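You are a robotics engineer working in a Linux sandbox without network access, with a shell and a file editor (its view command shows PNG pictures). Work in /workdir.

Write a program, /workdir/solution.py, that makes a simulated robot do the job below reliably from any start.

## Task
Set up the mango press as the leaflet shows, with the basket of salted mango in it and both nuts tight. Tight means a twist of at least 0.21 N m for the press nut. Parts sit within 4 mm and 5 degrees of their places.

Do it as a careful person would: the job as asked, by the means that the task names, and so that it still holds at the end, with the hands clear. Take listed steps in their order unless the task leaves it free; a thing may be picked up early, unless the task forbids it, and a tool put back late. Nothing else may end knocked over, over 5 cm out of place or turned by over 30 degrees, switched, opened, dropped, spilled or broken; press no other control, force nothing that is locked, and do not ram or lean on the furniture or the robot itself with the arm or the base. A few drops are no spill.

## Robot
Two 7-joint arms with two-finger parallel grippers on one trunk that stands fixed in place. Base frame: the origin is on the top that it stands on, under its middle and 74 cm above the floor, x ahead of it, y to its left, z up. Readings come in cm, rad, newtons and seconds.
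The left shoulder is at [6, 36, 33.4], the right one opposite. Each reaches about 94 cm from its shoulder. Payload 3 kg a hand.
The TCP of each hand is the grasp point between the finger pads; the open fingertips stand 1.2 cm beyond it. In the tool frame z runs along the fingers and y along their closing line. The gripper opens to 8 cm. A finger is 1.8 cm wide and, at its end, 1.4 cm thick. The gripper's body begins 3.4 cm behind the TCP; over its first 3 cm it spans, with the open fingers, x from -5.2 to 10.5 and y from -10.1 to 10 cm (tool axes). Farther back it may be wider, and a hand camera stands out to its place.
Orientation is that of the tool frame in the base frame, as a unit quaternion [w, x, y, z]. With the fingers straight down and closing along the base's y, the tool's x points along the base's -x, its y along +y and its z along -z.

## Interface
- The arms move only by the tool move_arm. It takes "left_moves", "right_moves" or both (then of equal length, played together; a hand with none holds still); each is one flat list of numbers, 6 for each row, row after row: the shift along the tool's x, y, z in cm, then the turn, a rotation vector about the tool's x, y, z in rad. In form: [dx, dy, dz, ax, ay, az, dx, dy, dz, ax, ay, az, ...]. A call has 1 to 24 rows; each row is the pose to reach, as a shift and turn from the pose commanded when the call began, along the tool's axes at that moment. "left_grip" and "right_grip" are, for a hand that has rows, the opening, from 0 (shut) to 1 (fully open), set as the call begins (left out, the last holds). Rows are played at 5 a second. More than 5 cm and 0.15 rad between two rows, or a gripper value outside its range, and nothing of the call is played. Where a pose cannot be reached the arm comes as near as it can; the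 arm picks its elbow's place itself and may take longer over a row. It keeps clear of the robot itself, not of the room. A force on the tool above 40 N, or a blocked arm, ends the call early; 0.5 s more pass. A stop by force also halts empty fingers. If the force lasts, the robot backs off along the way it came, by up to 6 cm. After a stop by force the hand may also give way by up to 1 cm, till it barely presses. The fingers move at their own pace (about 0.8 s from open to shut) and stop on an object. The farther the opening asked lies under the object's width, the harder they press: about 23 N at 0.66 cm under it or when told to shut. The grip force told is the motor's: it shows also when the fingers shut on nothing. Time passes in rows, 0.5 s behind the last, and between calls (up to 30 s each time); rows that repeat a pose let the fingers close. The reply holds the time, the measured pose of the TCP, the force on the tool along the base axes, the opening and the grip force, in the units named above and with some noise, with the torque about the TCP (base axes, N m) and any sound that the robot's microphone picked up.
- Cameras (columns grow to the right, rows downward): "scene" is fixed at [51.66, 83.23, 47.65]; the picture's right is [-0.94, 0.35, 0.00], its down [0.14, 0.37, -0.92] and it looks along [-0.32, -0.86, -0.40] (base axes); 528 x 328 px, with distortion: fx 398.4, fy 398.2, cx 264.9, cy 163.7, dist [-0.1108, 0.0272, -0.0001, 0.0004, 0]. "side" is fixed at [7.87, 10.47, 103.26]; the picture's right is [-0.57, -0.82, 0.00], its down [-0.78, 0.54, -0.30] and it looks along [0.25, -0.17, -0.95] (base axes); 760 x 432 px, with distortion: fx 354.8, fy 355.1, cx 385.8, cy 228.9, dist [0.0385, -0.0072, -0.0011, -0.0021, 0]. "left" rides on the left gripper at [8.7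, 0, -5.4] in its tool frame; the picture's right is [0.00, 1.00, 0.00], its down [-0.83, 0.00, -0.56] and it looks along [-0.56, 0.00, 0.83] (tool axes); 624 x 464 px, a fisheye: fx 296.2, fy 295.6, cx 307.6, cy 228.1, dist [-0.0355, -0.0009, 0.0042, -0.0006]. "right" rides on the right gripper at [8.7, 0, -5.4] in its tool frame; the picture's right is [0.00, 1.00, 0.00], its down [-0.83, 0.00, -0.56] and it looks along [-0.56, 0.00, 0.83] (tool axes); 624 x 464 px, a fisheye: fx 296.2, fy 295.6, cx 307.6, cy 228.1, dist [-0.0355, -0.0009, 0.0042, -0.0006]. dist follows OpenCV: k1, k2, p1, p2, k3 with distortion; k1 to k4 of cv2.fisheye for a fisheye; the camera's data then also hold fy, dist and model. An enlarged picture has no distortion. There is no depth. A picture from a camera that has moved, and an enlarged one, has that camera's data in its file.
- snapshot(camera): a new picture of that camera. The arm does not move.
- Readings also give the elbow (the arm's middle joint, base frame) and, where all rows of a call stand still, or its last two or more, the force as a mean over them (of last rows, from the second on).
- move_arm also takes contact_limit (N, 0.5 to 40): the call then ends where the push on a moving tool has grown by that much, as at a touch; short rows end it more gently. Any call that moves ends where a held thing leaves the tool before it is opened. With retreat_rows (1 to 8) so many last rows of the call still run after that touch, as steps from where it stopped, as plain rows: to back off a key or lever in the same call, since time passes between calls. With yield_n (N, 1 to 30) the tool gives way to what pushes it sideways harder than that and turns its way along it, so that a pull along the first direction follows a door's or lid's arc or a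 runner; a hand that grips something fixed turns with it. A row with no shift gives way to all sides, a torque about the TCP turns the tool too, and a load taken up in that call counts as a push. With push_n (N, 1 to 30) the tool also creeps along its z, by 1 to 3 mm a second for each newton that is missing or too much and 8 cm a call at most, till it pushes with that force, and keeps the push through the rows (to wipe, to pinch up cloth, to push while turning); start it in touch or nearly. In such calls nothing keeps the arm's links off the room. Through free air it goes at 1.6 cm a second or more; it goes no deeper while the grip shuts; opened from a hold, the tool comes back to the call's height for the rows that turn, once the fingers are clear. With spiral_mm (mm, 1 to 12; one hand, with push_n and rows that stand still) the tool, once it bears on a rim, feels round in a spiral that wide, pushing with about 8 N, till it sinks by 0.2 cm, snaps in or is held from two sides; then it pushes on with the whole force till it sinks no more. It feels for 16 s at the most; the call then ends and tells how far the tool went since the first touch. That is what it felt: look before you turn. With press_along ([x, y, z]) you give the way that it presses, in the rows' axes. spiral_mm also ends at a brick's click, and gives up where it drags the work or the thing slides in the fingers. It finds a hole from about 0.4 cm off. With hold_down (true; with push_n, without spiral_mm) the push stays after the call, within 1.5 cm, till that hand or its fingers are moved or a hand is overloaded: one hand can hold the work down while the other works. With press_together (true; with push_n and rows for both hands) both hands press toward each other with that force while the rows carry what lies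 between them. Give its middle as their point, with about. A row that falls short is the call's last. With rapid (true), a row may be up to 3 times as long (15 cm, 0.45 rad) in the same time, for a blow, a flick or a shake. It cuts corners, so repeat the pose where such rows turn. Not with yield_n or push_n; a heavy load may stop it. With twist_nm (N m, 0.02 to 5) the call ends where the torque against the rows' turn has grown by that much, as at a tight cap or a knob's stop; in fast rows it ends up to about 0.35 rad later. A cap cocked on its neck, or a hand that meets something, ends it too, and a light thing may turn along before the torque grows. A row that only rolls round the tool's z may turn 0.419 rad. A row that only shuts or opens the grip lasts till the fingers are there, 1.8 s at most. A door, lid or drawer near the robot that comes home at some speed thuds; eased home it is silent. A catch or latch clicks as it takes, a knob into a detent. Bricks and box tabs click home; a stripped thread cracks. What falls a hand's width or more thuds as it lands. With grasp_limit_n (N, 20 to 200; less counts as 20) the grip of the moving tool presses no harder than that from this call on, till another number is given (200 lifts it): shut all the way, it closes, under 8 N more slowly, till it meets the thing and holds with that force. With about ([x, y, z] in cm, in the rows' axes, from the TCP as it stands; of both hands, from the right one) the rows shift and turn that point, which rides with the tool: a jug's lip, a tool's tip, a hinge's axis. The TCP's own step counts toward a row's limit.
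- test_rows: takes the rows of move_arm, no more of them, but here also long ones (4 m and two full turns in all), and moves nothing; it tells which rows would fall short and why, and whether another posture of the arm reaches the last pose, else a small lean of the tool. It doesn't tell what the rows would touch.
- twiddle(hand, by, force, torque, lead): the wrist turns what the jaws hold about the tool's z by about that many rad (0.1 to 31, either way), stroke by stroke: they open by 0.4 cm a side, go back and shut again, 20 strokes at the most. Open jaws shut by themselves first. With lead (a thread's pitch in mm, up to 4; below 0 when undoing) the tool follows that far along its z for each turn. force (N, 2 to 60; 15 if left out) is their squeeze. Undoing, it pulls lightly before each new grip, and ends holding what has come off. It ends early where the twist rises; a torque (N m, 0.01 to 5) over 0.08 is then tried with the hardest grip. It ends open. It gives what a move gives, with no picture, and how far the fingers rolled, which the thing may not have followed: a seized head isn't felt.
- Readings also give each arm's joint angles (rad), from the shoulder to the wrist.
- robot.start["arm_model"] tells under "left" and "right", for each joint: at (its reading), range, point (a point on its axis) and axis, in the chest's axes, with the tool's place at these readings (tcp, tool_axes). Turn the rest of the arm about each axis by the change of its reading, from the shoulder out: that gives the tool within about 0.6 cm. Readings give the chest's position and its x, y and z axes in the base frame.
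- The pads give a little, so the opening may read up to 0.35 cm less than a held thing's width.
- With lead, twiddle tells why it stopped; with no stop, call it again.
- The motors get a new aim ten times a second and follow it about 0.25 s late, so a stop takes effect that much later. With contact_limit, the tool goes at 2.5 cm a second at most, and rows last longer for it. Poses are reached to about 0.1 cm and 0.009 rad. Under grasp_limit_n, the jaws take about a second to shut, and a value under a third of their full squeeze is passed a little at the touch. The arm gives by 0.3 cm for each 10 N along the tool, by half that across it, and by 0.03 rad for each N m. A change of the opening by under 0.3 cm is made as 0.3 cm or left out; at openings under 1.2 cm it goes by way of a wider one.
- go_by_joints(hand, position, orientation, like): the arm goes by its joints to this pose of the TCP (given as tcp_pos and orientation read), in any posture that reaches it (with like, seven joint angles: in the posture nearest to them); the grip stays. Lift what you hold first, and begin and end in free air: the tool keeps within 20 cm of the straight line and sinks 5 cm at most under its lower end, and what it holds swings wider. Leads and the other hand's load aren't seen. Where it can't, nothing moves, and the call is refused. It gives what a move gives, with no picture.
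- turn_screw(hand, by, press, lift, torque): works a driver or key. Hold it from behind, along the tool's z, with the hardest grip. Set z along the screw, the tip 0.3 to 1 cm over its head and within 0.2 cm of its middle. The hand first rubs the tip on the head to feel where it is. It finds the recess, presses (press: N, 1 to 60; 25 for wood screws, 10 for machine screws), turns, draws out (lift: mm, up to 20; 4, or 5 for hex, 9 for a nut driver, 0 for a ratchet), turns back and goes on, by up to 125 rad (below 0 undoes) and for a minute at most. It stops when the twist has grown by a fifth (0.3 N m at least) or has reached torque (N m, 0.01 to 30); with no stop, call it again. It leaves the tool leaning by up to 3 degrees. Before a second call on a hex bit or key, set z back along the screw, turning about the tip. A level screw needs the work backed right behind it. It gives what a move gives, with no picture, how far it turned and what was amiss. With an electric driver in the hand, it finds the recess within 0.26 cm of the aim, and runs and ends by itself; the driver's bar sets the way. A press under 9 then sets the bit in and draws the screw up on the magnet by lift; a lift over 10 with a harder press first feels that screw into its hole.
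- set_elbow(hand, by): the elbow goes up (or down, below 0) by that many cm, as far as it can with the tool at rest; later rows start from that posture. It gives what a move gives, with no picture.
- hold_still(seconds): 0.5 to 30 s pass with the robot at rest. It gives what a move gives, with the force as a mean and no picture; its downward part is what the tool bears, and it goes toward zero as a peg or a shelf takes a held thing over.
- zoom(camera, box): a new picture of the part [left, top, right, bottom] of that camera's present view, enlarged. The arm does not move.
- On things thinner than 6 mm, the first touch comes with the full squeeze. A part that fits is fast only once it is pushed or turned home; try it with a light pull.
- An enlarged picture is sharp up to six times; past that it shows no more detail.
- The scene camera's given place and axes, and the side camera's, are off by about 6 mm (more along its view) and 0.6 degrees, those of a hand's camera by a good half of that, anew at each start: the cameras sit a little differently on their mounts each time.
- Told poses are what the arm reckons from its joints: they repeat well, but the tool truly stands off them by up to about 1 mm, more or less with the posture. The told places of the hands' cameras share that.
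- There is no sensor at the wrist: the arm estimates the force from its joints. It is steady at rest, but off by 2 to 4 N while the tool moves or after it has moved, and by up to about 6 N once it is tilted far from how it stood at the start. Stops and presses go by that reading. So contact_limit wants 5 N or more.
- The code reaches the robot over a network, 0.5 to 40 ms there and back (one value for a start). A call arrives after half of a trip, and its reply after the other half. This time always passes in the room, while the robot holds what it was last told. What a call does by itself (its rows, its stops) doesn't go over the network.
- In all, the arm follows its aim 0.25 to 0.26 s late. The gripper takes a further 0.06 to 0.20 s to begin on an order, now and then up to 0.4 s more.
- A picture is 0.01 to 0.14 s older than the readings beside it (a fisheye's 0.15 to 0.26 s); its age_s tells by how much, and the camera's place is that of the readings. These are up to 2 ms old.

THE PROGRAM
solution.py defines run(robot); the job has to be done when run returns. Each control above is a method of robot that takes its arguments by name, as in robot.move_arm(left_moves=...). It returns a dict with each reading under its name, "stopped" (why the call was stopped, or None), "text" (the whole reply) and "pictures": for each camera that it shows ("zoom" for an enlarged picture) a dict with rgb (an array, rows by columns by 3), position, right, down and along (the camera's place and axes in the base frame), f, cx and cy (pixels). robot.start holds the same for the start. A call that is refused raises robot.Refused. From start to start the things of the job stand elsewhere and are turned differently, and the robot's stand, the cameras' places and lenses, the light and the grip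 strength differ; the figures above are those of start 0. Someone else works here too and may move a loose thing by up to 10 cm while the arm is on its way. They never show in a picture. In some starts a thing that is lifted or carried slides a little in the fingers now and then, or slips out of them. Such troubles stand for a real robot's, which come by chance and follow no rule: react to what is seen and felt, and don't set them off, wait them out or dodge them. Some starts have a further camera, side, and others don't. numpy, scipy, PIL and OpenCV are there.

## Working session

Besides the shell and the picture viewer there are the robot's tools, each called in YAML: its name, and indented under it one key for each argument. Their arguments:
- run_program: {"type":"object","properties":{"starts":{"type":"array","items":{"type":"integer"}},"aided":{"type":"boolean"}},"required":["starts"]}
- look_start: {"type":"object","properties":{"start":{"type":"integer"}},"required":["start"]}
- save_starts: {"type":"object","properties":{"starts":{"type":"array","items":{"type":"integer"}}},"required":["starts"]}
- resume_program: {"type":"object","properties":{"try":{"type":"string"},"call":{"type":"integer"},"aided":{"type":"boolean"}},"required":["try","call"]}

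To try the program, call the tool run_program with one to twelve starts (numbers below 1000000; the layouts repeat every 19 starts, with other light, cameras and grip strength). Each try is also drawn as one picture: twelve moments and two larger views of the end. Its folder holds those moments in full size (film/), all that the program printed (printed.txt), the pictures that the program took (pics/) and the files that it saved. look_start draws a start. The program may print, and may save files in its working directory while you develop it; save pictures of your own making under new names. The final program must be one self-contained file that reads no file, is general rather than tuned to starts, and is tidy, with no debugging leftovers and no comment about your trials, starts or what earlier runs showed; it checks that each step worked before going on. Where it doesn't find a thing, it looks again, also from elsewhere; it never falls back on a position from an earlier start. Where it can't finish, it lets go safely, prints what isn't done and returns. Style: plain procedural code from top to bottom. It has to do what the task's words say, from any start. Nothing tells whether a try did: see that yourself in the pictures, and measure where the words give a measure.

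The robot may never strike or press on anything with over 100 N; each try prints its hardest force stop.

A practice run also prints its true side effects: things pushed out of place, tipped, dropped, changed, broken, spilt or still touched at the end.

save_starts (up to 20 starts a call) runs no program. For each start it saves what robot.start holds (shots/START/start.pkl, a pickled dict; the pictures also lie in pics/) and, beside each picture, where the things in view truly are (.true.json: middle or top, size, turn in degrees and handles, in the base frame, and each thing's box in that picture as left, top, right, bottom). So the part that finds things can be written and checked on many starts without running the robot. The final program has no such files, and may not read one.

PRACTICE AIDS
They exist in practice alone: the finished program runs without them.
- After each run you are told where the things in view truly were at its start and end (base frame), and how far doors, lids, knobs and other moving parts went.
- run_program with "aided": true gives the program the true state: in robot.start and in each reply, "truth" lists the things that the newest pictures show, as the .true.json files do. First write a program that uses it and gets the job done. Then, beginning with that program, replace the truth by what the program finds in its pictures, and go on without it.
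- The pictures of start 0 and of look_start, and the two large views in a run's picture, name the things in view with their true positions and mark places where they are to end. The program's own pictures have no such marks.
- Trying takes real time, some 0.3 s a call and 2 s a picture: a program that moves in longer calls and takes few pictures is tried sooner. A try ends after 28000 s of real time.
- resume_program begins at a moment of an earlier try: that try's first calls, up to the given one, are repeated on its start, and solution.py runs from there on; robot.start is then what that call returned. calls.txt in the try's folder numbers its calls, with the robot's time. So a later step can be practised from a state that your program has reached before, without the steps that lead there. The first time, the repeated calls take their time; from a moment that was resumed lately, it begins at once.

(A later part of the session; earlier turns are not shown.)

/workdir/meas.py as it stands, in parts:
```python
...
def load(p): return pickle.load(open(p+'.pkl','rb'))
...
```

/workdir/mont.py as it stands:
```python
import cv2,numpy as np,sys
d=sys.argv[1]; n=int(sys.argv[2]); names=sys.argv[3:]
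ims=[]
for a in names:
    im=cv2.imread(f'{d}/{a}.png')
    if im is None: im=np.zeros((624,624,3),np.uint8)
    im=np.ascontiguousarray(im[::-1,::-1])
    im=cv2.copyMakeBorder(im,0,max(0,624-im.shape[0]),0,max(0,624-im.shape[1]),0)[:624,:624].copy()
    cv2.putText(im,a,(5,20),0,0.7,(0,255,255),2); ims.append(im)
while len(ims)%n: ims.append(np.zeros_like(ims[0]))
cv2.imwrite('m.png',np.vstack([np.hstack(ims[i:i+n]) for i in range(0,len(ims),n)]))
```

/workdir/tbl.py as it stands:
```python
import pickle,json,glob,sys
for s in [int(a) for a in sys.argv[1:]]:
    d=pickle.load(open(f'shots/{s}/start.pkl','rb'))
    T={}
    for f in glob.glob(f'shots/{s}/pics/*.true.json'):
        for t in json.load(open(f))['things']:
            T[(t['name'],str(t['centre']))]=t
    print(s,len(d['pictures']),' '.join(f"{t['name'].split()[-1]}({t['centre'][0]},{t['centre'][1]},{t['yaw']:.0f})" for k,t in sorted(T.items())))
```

```bash
cd /workdir && cat explore5.py && python tbl.py 0 1 2 3 4 5 6 7 8 9 10 11 12 13 14 15 16 17 18 && ls runs runs/005_start0
```

```text
import numpy as np, cv2, pickle
from scipy.spatial.transform import Rotation as Rot
S={}
def note(r):
    if 'left_tcp_pos' in r: S['r']=r
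    return r
def pose(h):
    r=S['r']; q=r[h+'_orientation']
    return np.array(r[h+'_tcp_pos'],float), Rot.from_quat([q[1],q[2],q[3],q[0]]).as_matrix()
DOWN=np.diag([-1.,1,-1])
def down(yaw=0,pitch=0):
    return Rot.from_euler('z',yaw,degrees=True).as_matrix()@Rot.from_euler('y',-pitch,degrees=True).as_matrix()@DOWN
def move(robot,h,p,R=None,step=4.0,rstep=0.14,grip=None,**kw):
    p=np.array(p,float)
    while True:
        p0,R0=pose(h)
        if R is None: R=R0
        d=R0.T@(p-p0); w=Rot.from_matrix(R0.T@R).as_rotvec()
        n=max(1,int(np.ceil(max(np.linalg.norm(d)/step,np.linalg.norm(w)/rstep))))
        rows=[]
        for i in range(1,min(n,24)+1): rows+=list(d*i/n)+list(w*i/n)
        a={h+'_moves':[float(x) for x in rows]}
        if grip is not None: a[h+'_grip']=grip
        r=note(robot.move_arm(**a,**kw))
        if n<=24 or r['stopped']: break
    print(h,'->',np.round(p,2),'got',r[h+'_tcp_pos'],r['stopped'],'F',r[h+'_wrist_force'],'T',r[h+'_wrist_torque'],'o',r[h+'_opening'],r[h+'_gripper_force'],'pics',list(r.get('pictures',{})))
    return r
def save(name,pic):
    cv2.imwrite(name+'.png',pic['rgb'][:,:,::-1]); pickle.dump(pic,open(name+'.pkl','wb'))
def snap(robot,cam,name):
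    r=note(robot.snapshot(camera=cam)); save(name,r['pictures'][cam]); return r['pictures'][cam]
def zoom(robot,cam,box,name):
    r=note(robot.zoom(camera=cam,box=[int(b) for b in box])); p=r['pictures']['zoom']; save(name,p); return p

def project(pic,P):
    P=np.atleast_2d(P)-np.array(pic['position'])
    c=np.stack([P@np.array(pic[k]) for k in ('right','down','along')],-1)
    if pic.get('model')=='fisheye':
        r=np.hypot(c[...,0],c[...,1]); t=np.arctan2(r,c[...,2]); k=pic['dist']
        td=t*(1+k[0]*t**2+k[1]*t**4+k[2]*t**6+k[3]*t**8); s=td/np.maximum(r,1e-9)
        x,y=c[...,0]*s,c[...,1]*s
    else:
        x,y=c[...,0]/c[...,2],c[...,1]/c[...,2]
        if 'dist' in pic and pic['dist'] is not None:
            k1,k2,p1,p2,k3=pic['dist']; r2=x*x+y*y; g=1+k1*r2+k2*r2**2+k3*r2**3
            x,y=x*g+2*p1*x*y+p2*(r2+2*x*x),y*g+p1*(r2+2*y*y)+2*p2*x*y
    return np.stack([pic['cx']+pic['f']*x,pic['cy']+pic.get('fy',pic['f'])*y],-1)
def handcam(robot,h):
    pic=dict(robot.start['pictures'][h]); r=robot.start; q=r[h+'_orientation']
    p0=np.array(r[h+'_tcp_pos']); R0=Rot.from_quat([q[1],q[2],q[3],q[0]]).as_matrix()
    p,R=pose(h); M=R@R0.T
    pic['position']=p+M@(pic['position']-p0)
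    for k in ('right','down','along'): pic[k]=M@pic[k]
    return pic
def zoom_at(robot,h,c,rad,name):
    cam=handcam(robot,h); c=np.array(c,float); u=project(cam,c)[0]
    s=cam['f']*rad/np.linalg.norm(c-cam['position'])
    box=[max(0,u[0]-s),max(0,u[1]-s),min(623,u[0]+s),min(463,u[1]+s)]
    return zoom(robot,h,box,name)
def truth(robot):
    r=robot.snapshot(camera='side')
    for t in r['truth']:
        if 'leaf' not in t['name'] and 'board' not in t['name']: print('   T',t['name'],t['centre'],t['yaw'],t['tilt'],t.get('foot_top_z'))
def go(robot,h,p,R=None,**k):
    r=move(robot,h,p,R,**k); print('      J',r[h+'_joint angles'],r[h+'_elbow'],[l for l in r['text'].split('\n') if not l.startswith(('left_','right_','chest','time'))]); return r
def fine(robot,h,p,R):
    for i in range(2): go(robot,h,p,R)
def run(robot):
    note(robot.start)
    go(robot,'left',[42,25,32],down())
    go(robot,'right',[48,-38,38],down())
    h='left'
    go(robot,h,[38.2,17.7,20],down(0))
    for i in range(4):
        r=note(robot.hold_still(seconds=0.5)); print(r['left_tcp_pos'],r['left_orientation'],r['left_wrist_force'])
    # dish, wall on the -y side
    fine(robot,h,[38.2,17.7,8],down(0))
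    go(robot,h,[38.2,17.7,8],down(0),grip=0.3)
    go(robot,h,[38.2,17.7,2.9],down(0),contact_limit=8)
    zoom_at(robot,h,[38.2,22.8,3],7,'dish_pre')
    go(robot,h,[38.2,17.7,2.9],down(0),grip=0)
    go(robot,h,[38.2,17.7,21],down(0))
    zoom_at(robot,h,[38.2,22.8,21],7,'dish_held')
    R=down(-90)
    go(robot,h,[33-5.1,3.3,21],R)
    snap(robot,h,'dish_over')
    fine(robot,h,[33-5.1,3.3,7],R)
    snap(robot,h,'dish_hover')
    go(robot,h,[33-5.1,3.3,4],R,contact_limit=8,step=0.3)
    go(robot,h,pose(h)[0],R,grip=0.2)
    truth(robot)
    go(robot,h,[33-5.1,3.3,21],R)
    zoom_at(robot,h,[33,3.3,4],9,'dish_set')
    # basket
    go(robot,h,[38.8-3.88,-16.2,21],R)
    fine(robot,h,[38.8-3.88,-16.2,11],R)
    go(robot,h,[38.8-3.88,-16.2,7.3],R,contact_limit=8)
    go(robot,h,[38.8-3.88,-16.2,7.3],R,grip=0)
    go(robot,h,[38.8-3.88,-16.2,25],R)
    zoom_at(robot,h,[38.8,-16.2,23],7,'basket_held')
    go(robot,h,[33-3.88,3.3,25],R)
    fine(robot,h,[33-3.88,3.3,12],R)
    snap(robot,h,'basket_hover')
    go(robot,h,[33-3.88,3.3,8],R,contact_limit=8,step=0.3)
    go(robot,h,pose(h)[0],R,grip=0.2)
    truth(robot)
    go(robot,h,[33-3.88,3.3,21],R)
    zoom_at(robot,h,[33,3.3,8],9,'basket_set')
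    # plate, right arm
    go(robot,h,[48,38,38],down(0))
    h='right'
    go(robot,h,[42,0,30],down(60))
    go(robot,h,[26,23.5,20],down(60),grip=0.55)
    fine(robot,h,[26,23.5,7],down(60))
    go(robot,h,[26,23.5,3.3],down(60),contact_limit=8)
    zoom_at(robot,h,[26,23.5,2.5],5,'plate_pre')
    go(robot,h,[26,23.5,3.3],down(60),grip=0)
    go(robot,h,[26,23.5,21],down(60))
    zoom_at(robot,h,[26,23.5,20],5,'plate_held')
    go(robot,h,[33,3.3,21],down(60))
    fine(robot,h,[33,3.3,14],down(60))
    snap(robot,h,'plate_hover')
    go(robot,h,[33,3.3,8],down(60),contact_limit=8,step=0.3)
    go(robot,h,pose(h)[0],down(60),grip=0.45)
    truth(robot)
    go(robot,h,[33,3.3,21],down(60))
    zoom_at(robot,h,[33,3.3,9],6,'plate_set')
    go(robot,h,[42,0,30],down(60))
    go(robot,h,[48,-38,38],down())
    h='left'
    go(robot,h,[41,32.1,20],down(0),grip=0.8)
    fine(robot,h,[41,32.1,9],down(0))
    go(robot,h,[41,32.1,4.6],down(0),contact_limit=8)
    zoom_at(robot,h,[41,32.1,4],4,'block_pre')
    go(robot,h,[41,32.1,4.6],down(0),grip=0)
    go(robot,h,[41,32.1,22],down(0))
    zoom_at(robot,h,[41,32.1,21.4],4,'block_held')
    R=down(-60)
    go(robot,h,[33,3.3,22],R)
    fine(robot,h,[33,3.3,16.5],R)
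    snap(robot,h,'block_hover')
    go(robot,h,[33,3.3,11],R,contact_limit=8,step=0.3)
    go(robot,h,pose(h)[0],R,grip=0.7)
    truth(robot)
    go(robot,h,[33,3.3,22],R)
    zoom_at(robot,h,[33,3.3,12],6,'block_set')
    R=down(-90)
    go(robot,h,[23.8,-18.9,20],R,grip=0.6)
    fine(robot,h,[23.8,-18.9,6],R)
    go(robot,h,[23.8,-18.9,2.2],R,contact_limit=8)
    snap(robot,h,'bar_pre')
    go(robot,h,[23.8,-18.9,2.2],R,grip=0)
    go(robot,h,[23.8,-18.9,20],R)
    snap(robot,h,'bar_held')
    go(robot,h,[33,3.3,20],R)
    fine(robot,h,[33,3.3,18.6],R)
    snap(robot,h,'bar_hover')
    zoom_at(robot,h,[33,11.1,18.8],2,'bar_hole')
    zoom_at(robot,h,[33,-4.5,18.8],4,'bar_far')
    go(robot,h,[33,3.3,14],R,contact_limit=8,step=0.3)
    go(robot,h,pose(h)[0],R,grip=0.6)
    truth(robot)
    go(robot,h,[33,3.3,24],R)
    snap(robot,h,'bar_set')
0 4 dish(38.2,22.8,-90) basket(38.8,-16.2,-90) leaflet(58.2,4.0,-86) bar(23.8,-18.9,-90) bed(33.0,3.3,-90) nut(28.8,-26.6,44) nut(41.6,-27.4,-121) plate(26.0,23.5,113) block(41.0,32.1,-174)
1 4 dish(38.2,22.8,-90) basket(38.8,-16.2,-90) leaflet(58.2,2.5,-95) bar(23.8,-18.9,-90) nut(22.0,-1.2,27) nut(31.2,-11.7,-154) plate(27.1,23.9,-175) block(26.8,33.9,39)
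2 4 dish(38.2,17.8,-90) basket(38.8,-21.2,-90) leaflet(59.6,3.6,-95) bar(23.8,-23.9,-90) nut(28.6,-21.6,-103) nut(40.9,-32.0,-165) plate(23.8,16.2,-34) block(23.0,27.1,-172)
3 4 dish(38.2,22.8,-90) basket(38.8,-16.2,-90) leaflet(56.8,-4.5,-89) bar(23.8,-18.9,-90) bed(33.0,3.3,-90) nut(22.4,-3.8,80) nut(30.5,-25.7,-90) board(33.0,3.3,-90) plate(26.0,21.8,-90) block(22.2,13.8,-158)
4 4 dish(38.2,22.8,-90) basket(40.3,-16.1,-113) leaflet(58.7,0.0,-87) bar(23.8,-18.9,-90) bed(33.0,3.3,-90) nut(29.5,-23.6,-26) nut(39.0,-26.3,78) board(33.0,3.3,-90) plate(24.0,22.7,83) block(21.3,32.7,-58)
5 4 dish(38.2,22.8,-90) basket(38.8,-16.2,-90) leaflet(57.9,9.7,-89) bar(23.8,-26.6,55) bed(33.0,3.3,-90) nut(23.1,-2.6,125) nut(33.6,-26.1,171) board(33.0,3.3,-90) plate(26.5,19.8,81) block(22.1,10.9,-45)
6 4 dish(38.2,22.8,-90) basket(38.8,-16.2,-90) leaflet(59.0,4.2,-83) bar(23.8,-18.9,-90) nut(31.7,-20.8,176) nut(39.6,-23.9,-145) plate(24.7,23.6,31) block(39.0,32.4,145)
7 4 dish(38.2,22.8,-90) basket(38.8,-16.2,-90) leaflet(57.4,3.0,-92) bar(23.8,-18.9,-90) bed(33.0,3.3,-90) nut(30.9,-20.9,-31) nut(39.6,-27.1,117) board(33.0,3.3,-90) plate(21.6,22.0,5) block(26.0,31.6,-90)
8 4 dish(38.2,22.8,-90) basket(37.4,-15.3,-90) leaflet(57.7,9.5,-93) bar(23.8,-18.9,-90) nut(28.5,-24.0,-171) nut(30.0,-13.2,-90) plate(21.7,21.8,29) block(37.6,32.8,-131)
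9 4 dish(38.2,12.8,-90) basket(38.8,-26.2,-90) leaflet(58.6,3.4,-87) bar(23.8,-28.9,-90) bed(33.0,-6.7,-90) nut(31.5,-28.1,119) nut(43.3,-35.7,-82) board(33.0,-6.7,-90) plate(27.5,13.2,171) block(38.3,21.9,-70)
10 4 dish(38.2,22.8,-90) basket(38.8,-16.2,-90) leaflet(60.9,-3.4,-92) bar(23.8,-18.9,-90) bed(33.0,3.3,-90) nut(34.3,-27.3,17) nut(39.4,-23.5,-87) board(33.0,3.3,-90) plate(26.7,23.2,-23) block(31.5,33.4,51)
11 4 dish(38.2,22.8,-90) basket(38.8,-16.2,-90) leaflet(58.7,5.7,-96) bar(23.8,-18.9,-90) bed(33.0,3.3,-90) nut(30.5,-25.7,-90) nut(37.7,-23.8,-67) board(33.0,3.3,-90) plate(21.6,28.7,-34) block(35.7,32.5,153)
12 4 dish(38.2,22.8,-90) basket(38.8,-16.2,-90) leaflet(58.2,11.3,-93) bar(21.7,-26.1,-48) nut(23.9,-10.8,155) nut(39.2,-25.6,177) plate(23.4,20.7,-173) block(35.0,33.3,157)
13 4 dish(33.2,22.8,-90) basket(33.8,-16.2,-90) leaflet(53.8,-8.0,-89) bar(18.8,-18.9,-90) bed(28.0,3.3,-90) nut(17.1,-2.5,-106) nut(33.3,-26.8,42) board(28.0,3.3,-90) plate(21.0,21.8,-90) block(32.0,32.7,-116)
14 4 dish(38.2,22.8,-90) basket(37.4,-14.4,-169) leaflet(60.2,10.0,-89) bar(23.8,-18.9,-90) bed(33.0,3.3,-90) nut(30.0,-13.2,-90) nut(36.2,-24.8,3) board(33.0,3.3,-90) plate(21.8,23.0,33) block(21.2,13.2,-67)
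15 4 dish(33.2,17.8,-90) basket(33.8,-21.2,-90) leaflet(55.2,6.1,-89) bar(18.8,-23.9,-90) nut(18.0,1.6,104) nut(24.5,-32.1,87) plate(21.0,16.8,-90) block(20.0,24.3,-76)
16 4 dish(38.4,22.0,11) basket(38.8,-16.2,-90) leaflet(60.6,-4.4,-91) bar(23.8,-18.9,-90) bed(33.0,3.3,-90) nut(29.8,-21.4,-150) nut(30.0,-13.2,-90) board(33.0,3.3,-90) plate(23.4,21.2,-5) block(21.9,10.6,175)
17 4 dish(33.2,12.8,-90) basket(33.8,-26.2,-90) leaflet(54.1,-7.9,-91) bar(18.8,-28.9,-90) bed(28.0,-6.7,-90) nut(23.4,-32.7,-110) nut(23.7,-26.8,-123) board(28.0,-6.7,-90) plate(17.0,18.1,-179) block(32.9,23.5,46)
18 4 dish(33.2,27.8,-90) basket(33.7,-9.5,-111) leaflet(55.3,9.6,-90) bar(17.3,-17.4,109) bed(28.0,8.3,-90) nut(25.0,-12.5,-75) nut(31.4,-22.1,158) board(28.0,8.3,-90) plate(22.2,24.8,-76) block(31.6,37.1,-137)
runs:
002_start0
003_start0
004_start0
005_start0
006_start0
007_start0
008_start0
009_start0
010_start0

runs/005_start0:
bar_far.pkl
bar_far.png
bar_held.pkl
bar_held.png
bar_hole.pkl
bar_hole.png
bar_hover.pkl
bar_hover.png
bar_pre.pkl
bar_pre.png
bar_set.pkl
bar_set.png
basket_held.pkl
basket_held.png
basket_hover.pkl
basket_hover.png
basket_set.pkl
basket_set.png
block_held.pkl
block_held.png
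block_hover.pkl
block_hover.png
block_pre.pkl
block_pre.png
block_set.pkl
block_set.png
calls.txt
dish_held.pkl
dish_held.png
dish_hover.pkl
dish_hover.png
dish_over.pkl
dish_over.png
dish_pre.pkl
dish_pre.png
dish_set.pkl
dish_set.png
film
film.png
pics
plate_held.pkl
plate_held.png
plate_hover.pkl
plate_hover.png
plate_pre.pkl
plate_pre.png
plate_set.pkl
plate_set.png
printed.txt
solution.py
```

View /workdir/start0/pics/000_side.png

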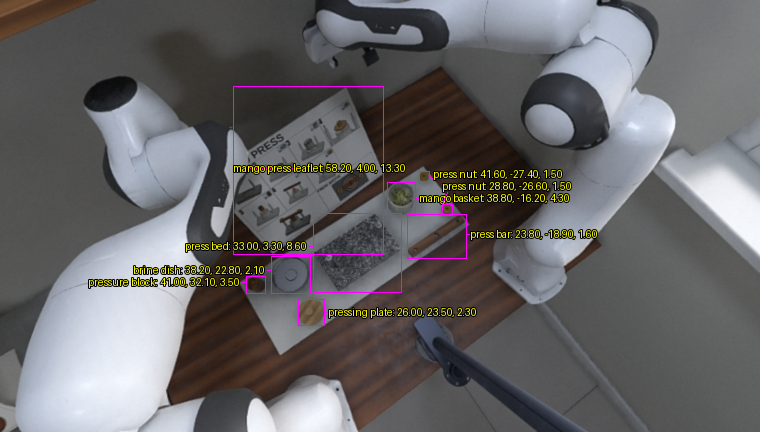

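```bash
cd /workdir && python mont.py runs/005_start0 3 dish_held dish_over dish_hover basket_held basket_hover basket_set && cat runs/005_start0/pics/*left.json | head -50
```

```text
{"position": [46.37, 22.73, 39.88], "right": [-0.0005, 1.0, -0.0009], "down": [0.8267, 0.001, 0.5626], "along": [0.5626, -0.0005, -0.8267], "f": 296.2, "cx": 307.6, "cy": 228.1, "fy": 295.6, "dist": [-0.0355, -0.0009, 0.0042, -0.0006], "model": "fisheye", "age_s": 0.249}{"position": [27.97, 11.87, 26.41], "right": [1.0, 0.002, -0.003], "down": [0.0034, -0.8276, 0.5613], "along": [-0.0013, -0.5614, -0.8276], "f": 296.2, "cx": 307.6, "cy": 228.1, "fy": 295.6, "dist": [-0.0355, -0.0009, 0.0042, -0.0006], "model": "fisheye", "age_s": 0.247}{"position": [27.98, 11.94, 12.37], "right": [1.0, -0.0057, 0.003], "down": [-0.0064, -0.8259, 0.5638], "along": [-0.0007, -0.5638, -0.8259], "f": 296.2, "cx": 307.6, "cy": 228.1, "fy": 295.6, "dist": [-0.0355, -0.0009, 0.0042, -0.0006], "model": "fisheye", "age_s": 0.233}{"position": [29.21, 11.93, 17.41], "right": [1.0, -0.0022, -0.0012], "down": [-0.0011, -0.8251, 0.565], "along": [-0.0023, -0.565, -0.8251], "f": 296.2, "cx": 307.6, "cy": 228.1, "fy": 295.6, "dist": [-0.0355, -0.0009, 0.0042, -0.0006], "model": "fisheye", "age_s": 0.225}{"position": [28.61, 10.69, 21.89], "right": [0.8636, 0.5041, 0.0014], "down": [0.4162, -0.7145, 0.5623], "along": [0.2845, -0.485, -0.827], "f": 296.2, "cx": 307.6, "cy": 228.1, "fy": 295.6, "dist": [-0.0355, -0.0009, 0.0042, -0.0006], "model": "fisheye", "age_s": 0.243}{"position": [23.77, -10.25, 7.6], "right": [1.0, 0.0027, 0.0041], "down": [-0.0001, -0.8259, 0.5639], "along": [0.0049, -0.5639, -0.8259], "f": 296.2, "cx": 307.6, "cy": 228.1, "fy": 295.6, "dist": [-0.0355, -0.0009, 0.0042, -0.0006], "model": "fisheye",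 "age_s": 0.246}{"position": [23.76, -10.24, 25.33], "right": [1.0, 0.0026, -0.0018], "down": [0.0032, -0.8259, 0.5639], "along": [-0.0001, -0.5639, -0.8259], "f": 296.2, "cx": 307.6, "cy": 228.1, "fy": 295.6, "dist": [-0.0355, -0.0009, 0.0042, -0.0006], "model": "fisheye", "age_s": 0.219}{"position": [33.05, 11.94, 24.05], "right": [1.0, 0.0026, -0.0016], "down": [0.003, -0.8252, 0.5648], "along": [0.0001, -0.5648, -0.8252], "f": 296.2, "cx": 307.6, "cy": 228.1, "fy": 295.6, "dist": [-0.0355, -0.0009, 0.0042, -0.0006], "model": "fisheye", "age_s": 0.223}{"position": [33.03, 12.0, 29.4], "right": [1.0, -0.0036, -0.0008], "down": [-0.0026, -0.8258, 0.564], "along": [-0.0027, -0.564, -0.8258], "f": 296.2, "cx": 307.6, "cy": 228.1, "fy": 295.6, "dist": [-0.0355, -0.0009, 0.0042, -0.0006], "model": "fisheye", "age_s": 0.25}
```

View /workdir/m.png

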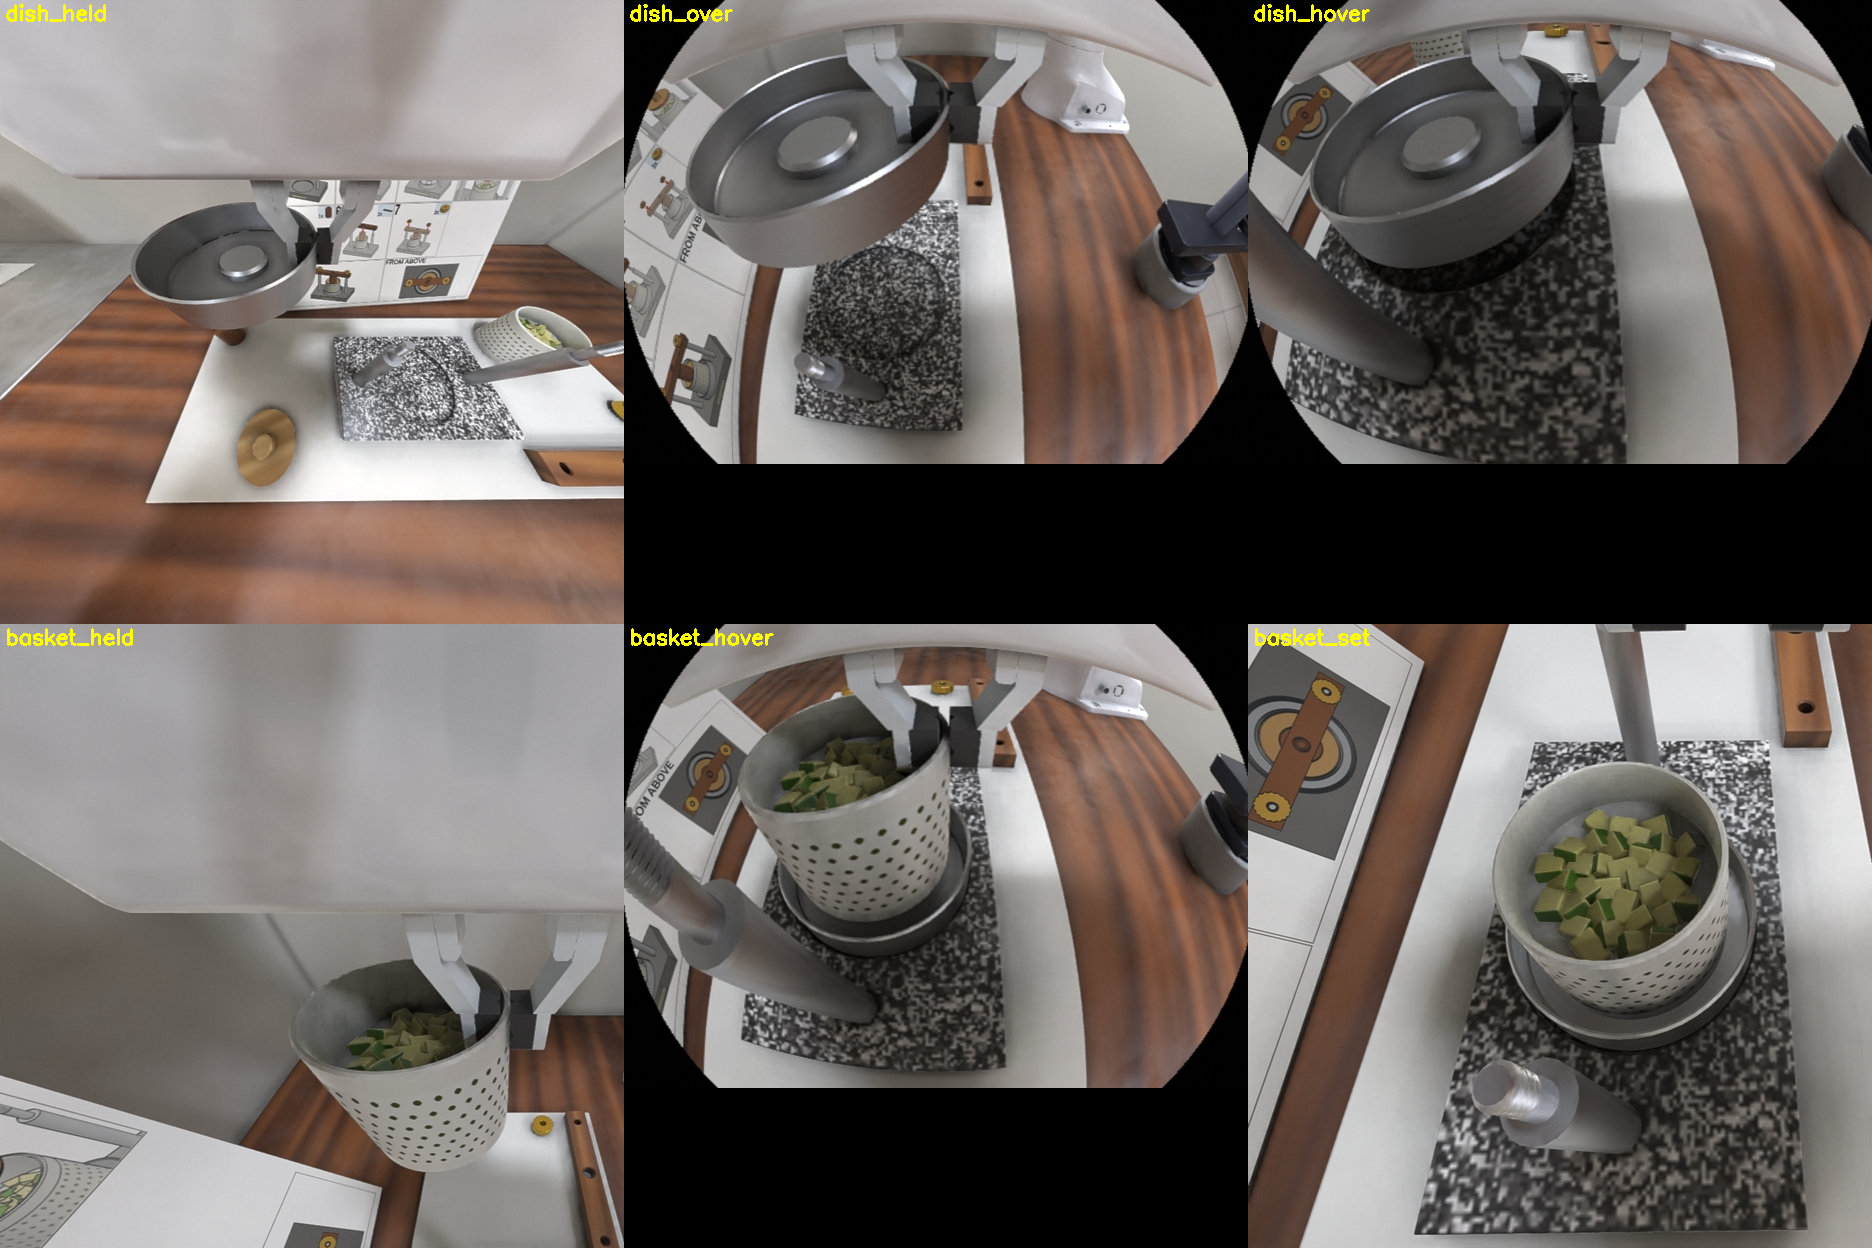

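```bash
cd /workdir && python mont.py runs/005_start0 3 plate_held plate_hover plate_set block_held block_hover block_set bar_held bar_hover bar_set
```

```text
(no output)
```

View /workdir/m.png

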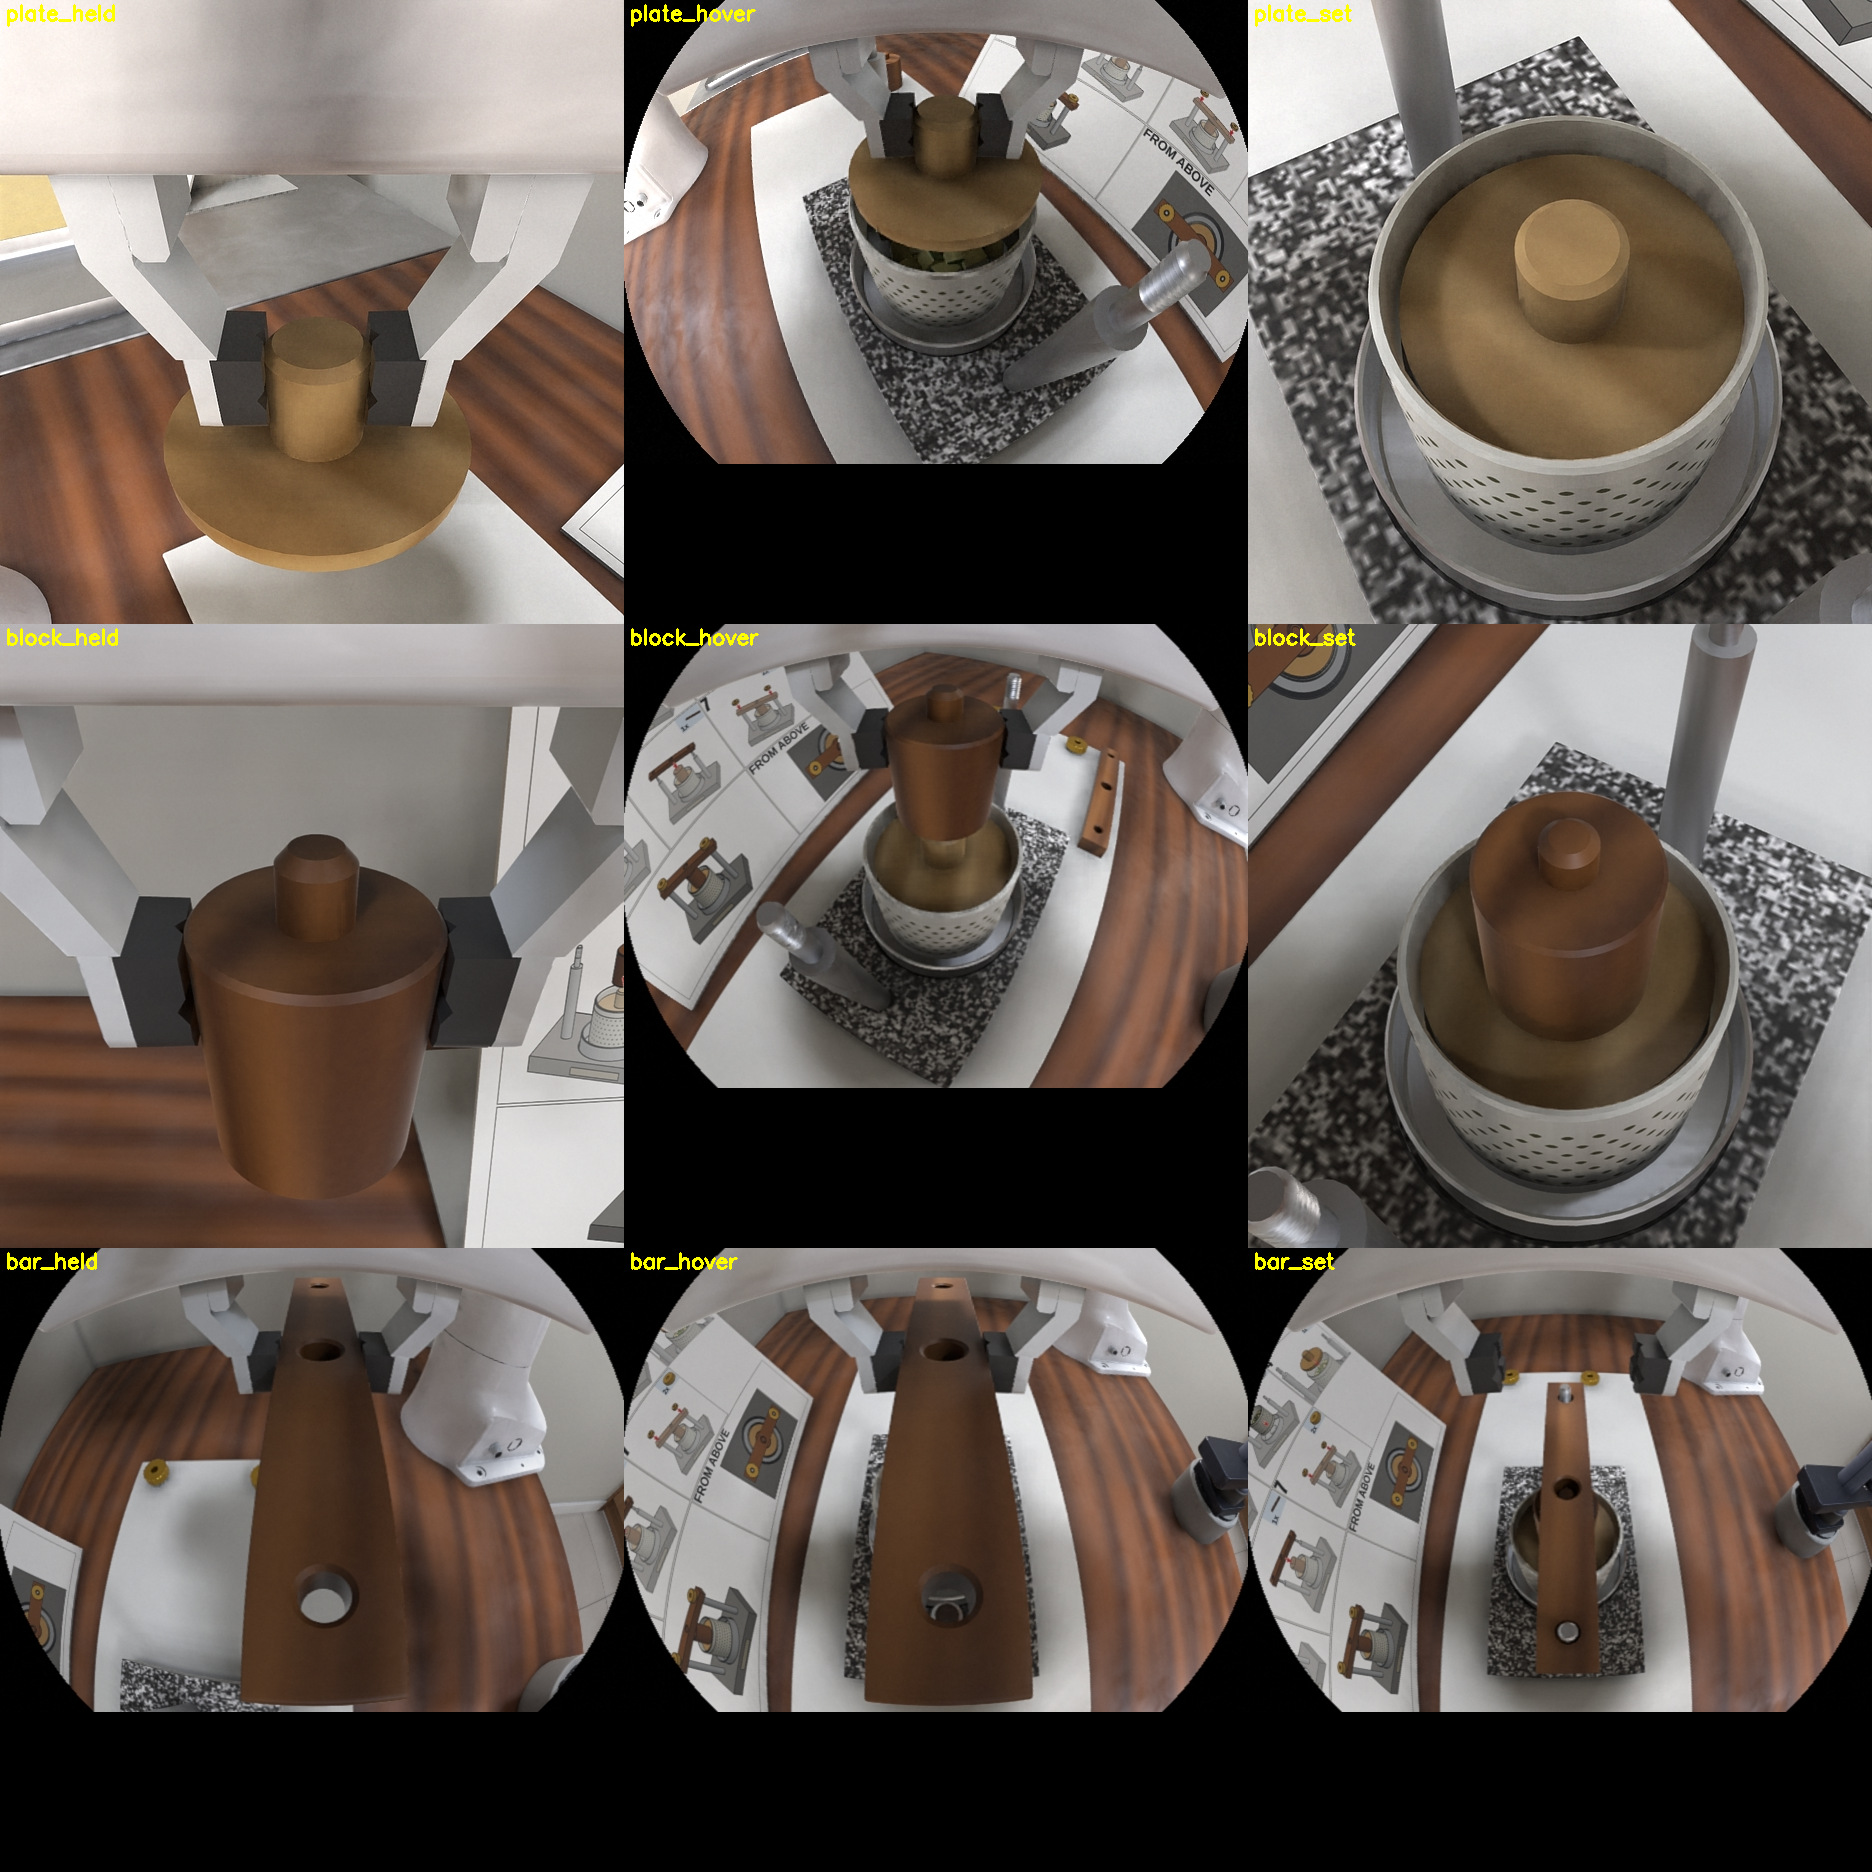

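```bash
cd /workdir && df -h . | tail -1 && python -c "
import pickle
s=pickle.load(open('shots/0/start.pkl','rb'))
print(s.keys()); import pprint; pprint.pprint(s['arm_model'],width=200,compact=True)
for i in range(19):
    s=pickle.load(open(f'shots/{i}/start.pkl','rb'))
    print(i,s['left_tcp_pos'],s['left_orientation'],s['right_tcp_pos'],s['right_orientation'],s['left_opening'],list(s['pictures']),s['pictures']['left']['rgb'].shape,round(s['pictures']['left']['f']),s['pictures']['left']['model'],s['chest position'])
"; cat shots/0/pics/000_side.true.json | head -c 1500; ls runs/005_start0/pics | head -20; head -20 runs/005_start0/calls.txt | cut -c1-200
```

```text
/dev/vda        252G  1.7G   80G   3% /
dict_keys(['stopped', 'text', 'time_s', 'left_tcp_pos', 'left_orientation', 'left_wrist_force', 'left_wrist_torque', 'left_opening', 'left_gripper_force', 'left_joint angles', 'left_elbow', 'right_tcp_pos', 'right_orientation', 'right_wrist_force', 'right_wrist_torque', 'right_opening', 'right_gripper_force', 'right_joint angles', 'right_elbow', 'chest position', 'chest axes', 'pictures', 'arm_model'])
{'left': {'at': [0.17418, -0.12915, 0.08604, 2.18393, 0.01239, 1.08629, 0.25342],
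          'axis': [[0.0, 0.0, -1.0], [0.1733, 0.9849, 0.0], [0.1269, -0.0223, -0.9917], [0.2566, 0.9665, 0.0111], [-0.8567, 0.2221, 0.4656], [0.2511, 0.968, 0.0002], [-0.0002, -0.0001, 1.0]],
          'point': [[6.0, 36.0, 0.0], [6.0, 36.0, 0.0], [1.99, 36.71, 31.34], [9.9, 34.59, 32.4], [46.48, 25.0, 21.82], [46.48, 25.0, 21.82], [55.0, 22.79, 11.12]],
          'range': [[-2.86234, 2.86234], [-1.72788, 1.72788], [-2.86234, 2.86234], [0.10472, 3.03687], [-2.86234, 2.86234], [-0.57596, 3.12414], [-3.64774, 2.07694]],
          'slides': [False, False, False, False, False, False, False],
          'tcp': [55.01, 22.8, 1.12],
          'tool_axes': [[-1.0, 0.0003, -0.0002], [0.0003, 1.0, 0.0001], [0.0002, 0.0001, -1.0]]},
 'right': {'at': [0.19635, 0.22427, 0.0754, 1.72613, -0.01763, 1.19136, 0.27663],
           'axis': [[0.0, 0.0, 1.0], [-0.1951, 0.9808, 0.0], [0.2181, 0.0434, 0.975], [-0.2666, 0.9637, 0.0168], [0.8938, 0.2537, -0.3698], [-0.2729, 0.962, 0.0003], [0.0004, 0.0005, -1.0]],
           'point': [[6.0, -36.0, 0.0], [6.0, -36.0, 0.0], [12.89, -34.63, 30.81], [20.64, -32.45, 28.98], [57.93, -22.02, 22.44], [57.93, -22.02, 22.44], [66.4, -19.61, 11.75]],
           'range': [[-2.86234, 2.86234], [-1.72788, 1.72788], [-2.86234, 2.86234], [0.10472, 3.03687], [-2.86234, 2.86234], [-0.57596, 3.12414], [-3.64774, 2.07694]],
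           'slides': [False, False, False, False, False, False, False],
           'tcp': [66.41, -19.61, 1.75],
           'tool_axes': [[-1.0, 0.0002, -0.0004], [0.0002, 1.0, 0.0005], [0.0004, 0.0005, -1.0]]}}
0 [55.0, 22.8, 34.52] [0.0, 0.0, 1.0, 0.0] [66.39, -19.6, 35.15] [0.0, 0.0, 1.0, 0.0] 8.0 ['scene', 'right', 'left', 'side'] (464, 624, 3) 296 fisheye [-0.0, 0.01, 33.41]
1 [57.57, 38.29, 26.66] [0.0, 0.0, 1.0, 0.0] [66.47, -20.28, 31.15] [0.0, 0.0, 1.0, 0.0] 8.0 ['scene', 'right', 'left', 'side'] (464, 624, 3) 296 fisheye [-0.0, 0.01, 33.39]
2 [60.2, 19.74, 32.94] [0.001, 0.0, 1.0, 0.0] [58.86, -33.26, 31.5] [0.0, 0.0, 1.0, 0.0] 8.0 ['scene', 'right', 'left', 'side'] (464, 624, 3) 296 fisheye [0.0, 0.0, 33.41]
3 [59.52, 27.55, 34.77] [0.001, 0.0, 1.0, 0.0] [54.73, -15.68, 26.36] [0.0, -0.001, 1.0, 0.0] 8.01 ['scene', 'right', 'left', 'side'] (464, 624, 3) 296 fisheye [-0.0, -0.01, 33.4]
4 [46.95, 24.07, 35.78] [-0.001, -0.001, 1.0, 0.001] [54.07, -25.29, 30.69] [0.0, 0.0, 1.0, 0.0] 8.01 ['scene', 'right', 'left', 'side'] (464, 624, 3) 296 fisheye [-0.01, 0.01, 33.42]
5 [54.95, 18.14, 35.06] [0.0, 0.0, 1.0, 0.0] [50.71, -18.97, 30.04] [0.0, -0.001, 1.0, 0.0] 8.01 ['scene', 'right', 'left', 'side'] (464, 624, 3) 296 fisheye [0.01, -0.0, 33.39]
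6 [63.09, 23.15, 31.36] [0.0, 0.0, 1.0, 0.0] [50.69, -21.18, 36.58] [0.0, 0.001, 1.0, 0.0] 7.99 ['scene', 'right', 'left', 'side'] (464, 624, 3) 296 fisheye [-0.0, -0.0, 33.39]
7 [52.26, 20.0, 27.63] [0.0, 0.0, 1.0, 0.0] [48.87, -20.98, 28.81] [-0.001, -0.001, 1.0, -0.001] 8.0 ['scene', 'right', 'left', 'side'] (464, 624, 3) 296 fisheye [0.0, -0.0, 33.41]
8 [54.29, 31.97, 32.68] [0.0, 0.0, 1.0, 0.0] [60.25, -22.46, 31.77] [-0.001, -0.001, 1.0, 0.0] 8.0 ['scene', 'right', 'left', 'side'] (464, 624, 3) 296 fisheye [-0.02, 0.0, 33.41]
9 [54.34, 6.21, 26.02] [0.0, 0.0, 1.0, 0.0] [43.72, -37.68, 29.13] [0.001, -0.001, 1.0, 0.0] 8.0 ['scene', 'right', 'left', 'side'] (464, 624, 3) 296 fisheye [0.0, 0.0, 33.42]
10 [53.5, 19.34, 28.89] [0.002, -0.001, 1.0, -0.002] [56.72, -24.54, 28.69] [0.001, -0.001, 1.0, 0.001] 8.0 ['scene', 'right', 'left', 'side'] (464, 624, 3) 296 fisheye [0.01, 0.01, 33.41]
11 [51.96, 20.83, 25.92] [0.0, 0.0, 1.0, 0.0] [64.51, -22.0, 36.47] [0.0, -0.001, 1.0, -0.001] 8.0 ['scene', 'right', 'left', 'side'] (464, 624, 3) 296 fisheye [0.01, 0.01, 33.39]
12 [63.15, 28.94, 32.24] [0.0, -0.001, 1.0, 0.0] [52.43, -27.35, 34.9] [-0.001, 0.0, 1.0, 0.0] 8.0 ['scene', 'right', 'left', 'side'] (464, 624, 3) 296 fisheye [0.0, -0.01, 33.4]
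13 [50.63, 44.13, 27.31] [0.0, 0.0, 1.0, 0.0] [55.58, -6.81, 26.58] [0.0, 0.0, 1.0, 0.0] 8.0 ['scene', 'right', 'left', 'side'] (464, 624, 3) 296 fisheye [-0.0, 0.0, 33.4]
14 [49.18, 28.62, 33.31] [0.001, -0.001, 1.0, 0.0] [64.09, -26.26, 30.49] [0.001, -0.001, 1.0, 0.0] 8.0 ['scene', 'right', 'left', 'side'] (464, 624, 3) 296 fisheye [-0.01, -0.02, 33.39]
15 [61.35, 19.31, 29.61] [-0.001, 0.0, 1.0, 0.0] [55.51, -37.0, 32.76] [-0.001, 0.0, 1.0, 0.0] 8.0 ['scene', 'right', 'left', 'side'] (464, 624, 3) 296 fisheye [-0.0, -0.01, 33.41]
16 [56.44, 27.05, 29.94] [-0.001, -0.001, 1.0, 0.0] [52.89, -15.26, 26.7] [0.0, -0.001, 1.0, 0.0] 7.99 ['scene', 'right', 'left', 'side'] (464, 624, 3) 296 fisheye [0.0, 0.0, 33.4]
17 [54.66, 10.12, 29.01] [0.0, 0.0, 1.0, 0.001] [46.51, -35.27, 29.61] [-0.001, 0.0, 1.0, 0.0] 8.0 ['scene', 'right', 'left', 'side'] (464, 624, 3) 296 fisheye [0.01, -0.02, 33.4]
18 [48.44, 26.04, 26.66] [0.0, 0.0, 1.0, 0.0] [60.3, -19.13, 30.47] [0.0, 0.0, 1.0, 0.0] 8.0 ['scene', 'right', 'left', 'side'] (464, 624, 3) 296 fisheye [0.0, -0.01, 33.4]
{"time_s": 0.0, "things": [{"name": "brine dish", "centre": [38.2, 22.8, 2.1], "size": [10.4, 10.4, 2.6], "yaw": -90.0, "tilt": 0, "foot_top_z": [0.8, 3.4], "box": [271, 256, 310, 293]}, {"name": "mango basket", "centre": [38.8, -16.2, 4.3], "size": [8.0, 8.0, 7.0], "yaw": -90.0, "tilt": 0, "foot_top_z": [0.8, 7.8], "box": [387, 182, 415, 215]}, {"name": "pressing plate", "centre": [26.0, 23.5, 2.3], "size": [7.2, 7.2, 3.0], "yaw": 113.0, "tilt": 0, "foot_top_z": [0.8, 3.8], "box": [298, 299, 324, 325]}, {"name": "pressure block", "centre": [41.0, 32.1, 3.5], "size": [4.0, 4.0, 5.4], "yaw": -174.0, "tilt": 0, "foot_top_z": [0.8, 6.2], "box": [246, 276, 265, 293]}, {"name": "press bar", "centre": [23.8, -18.9, 1.6], "size":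 [19.6, 2.8, 1.6], "yaw": -90.0, "tilt": 0, "foot_top_z": [0.8, 2.4], "box": [407, 214, 466, 258]}, {"name": "press nut", "centre": [28.8, -26.6, 1.5], "size": [3.0, 3.0, 1.4], "yaw": 44.0, "tilt": 0, "foot_top_z": [0.8, 2.2], "box": [442, 204, 452, 215]}, {"name": "press nut", "centre": [41.6, -27.4, 1.5], "size": [3.0, 3.0, 1.4], "yaw": -121.0, "tilt": 0, "foot_top_z": [0.8, 2.2], "box": [419, 171, 429, 181]}, {"name": "mango press leaflet", "centre": [58.2, 4.0, 13.3], "size": [42.0, 19.3, 26.5], "yaw": -86.0, "tilt": 0, "foot_top_z": [0.0, 26.5], "box": [233, 86, 383, 254]}, {"name": "press bed", "centre": [33.0, 3.3, 8.6], "size": [21.6, 13.2, 15.7], "yaw": -90.0, "tilt": 0, "foot_top_z": [0.8, 16.5], "box": [313, 213, 401, 292]}]}000_left.json
000_left.png
000_right.json
000_right.png
000_scene.json
000_scene.png
000_side.json
000_side.png
014_zoom.json
014_zoom.png
018_zoom.json
018_zoom.png
020_left.json
020_left.png
024_left.json
024_left.png
027_side.json
027_side.png
030_zoom.json
030_zoom.png
1 1.4 s move_arm
2 3.3 s move_arm
3 4.6 s move_arm
4 5.6 s hold_still
5 6.7 s hold_still
6 7.7 s hold_still
7 8.7 s hold_still
8 10.0 s move_arm
9 10.8 s move_arm
10 12.1 s move_arm
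11 14.7 s move_arm
12 14.7 s zoom
13 15.9 s move_arm
14 17.4 s move_arm
15 17.4 s zoom
16 20.4 s move_arm
17 20.4 s snapshot
18 21.9 s move_arm
19 22.6 s move_arm
20 22.7 s snapshot
```

```bash
cd /workdir && python mont.py runs/003_start0 3 l1 l2 l3 r1 r2 r3; python -c "
import pickle
for n in 'l1 l2 l3 r1 r2 r3'.split():
    p=pickle.load(open(f'runs/003_start0/{n}.pkl','rb')); print(n,p['position'],p['along'])"
```

```text
l1 [33.22 22.66 25.36] [ 0.5671  0.0067 -0.8236]
l2 [24.06 37.43 24.01] [ 0.5213 -0.2027 -0.8289]
l3 [24.05 37.42 24.  ] [ 0.5214 -0.2021 -0.829 ]
r1 [ 33.41 -16.16  29.38] [ 0.5615 -0.0027 -0.8275]
r2 [ 22.4  -22.02  23.33] [ 0.5643  0.0014 -0.8256]
r3 [14.69 -0.05 19.79] [ 0.6991  0.0011 -0.7151]
```

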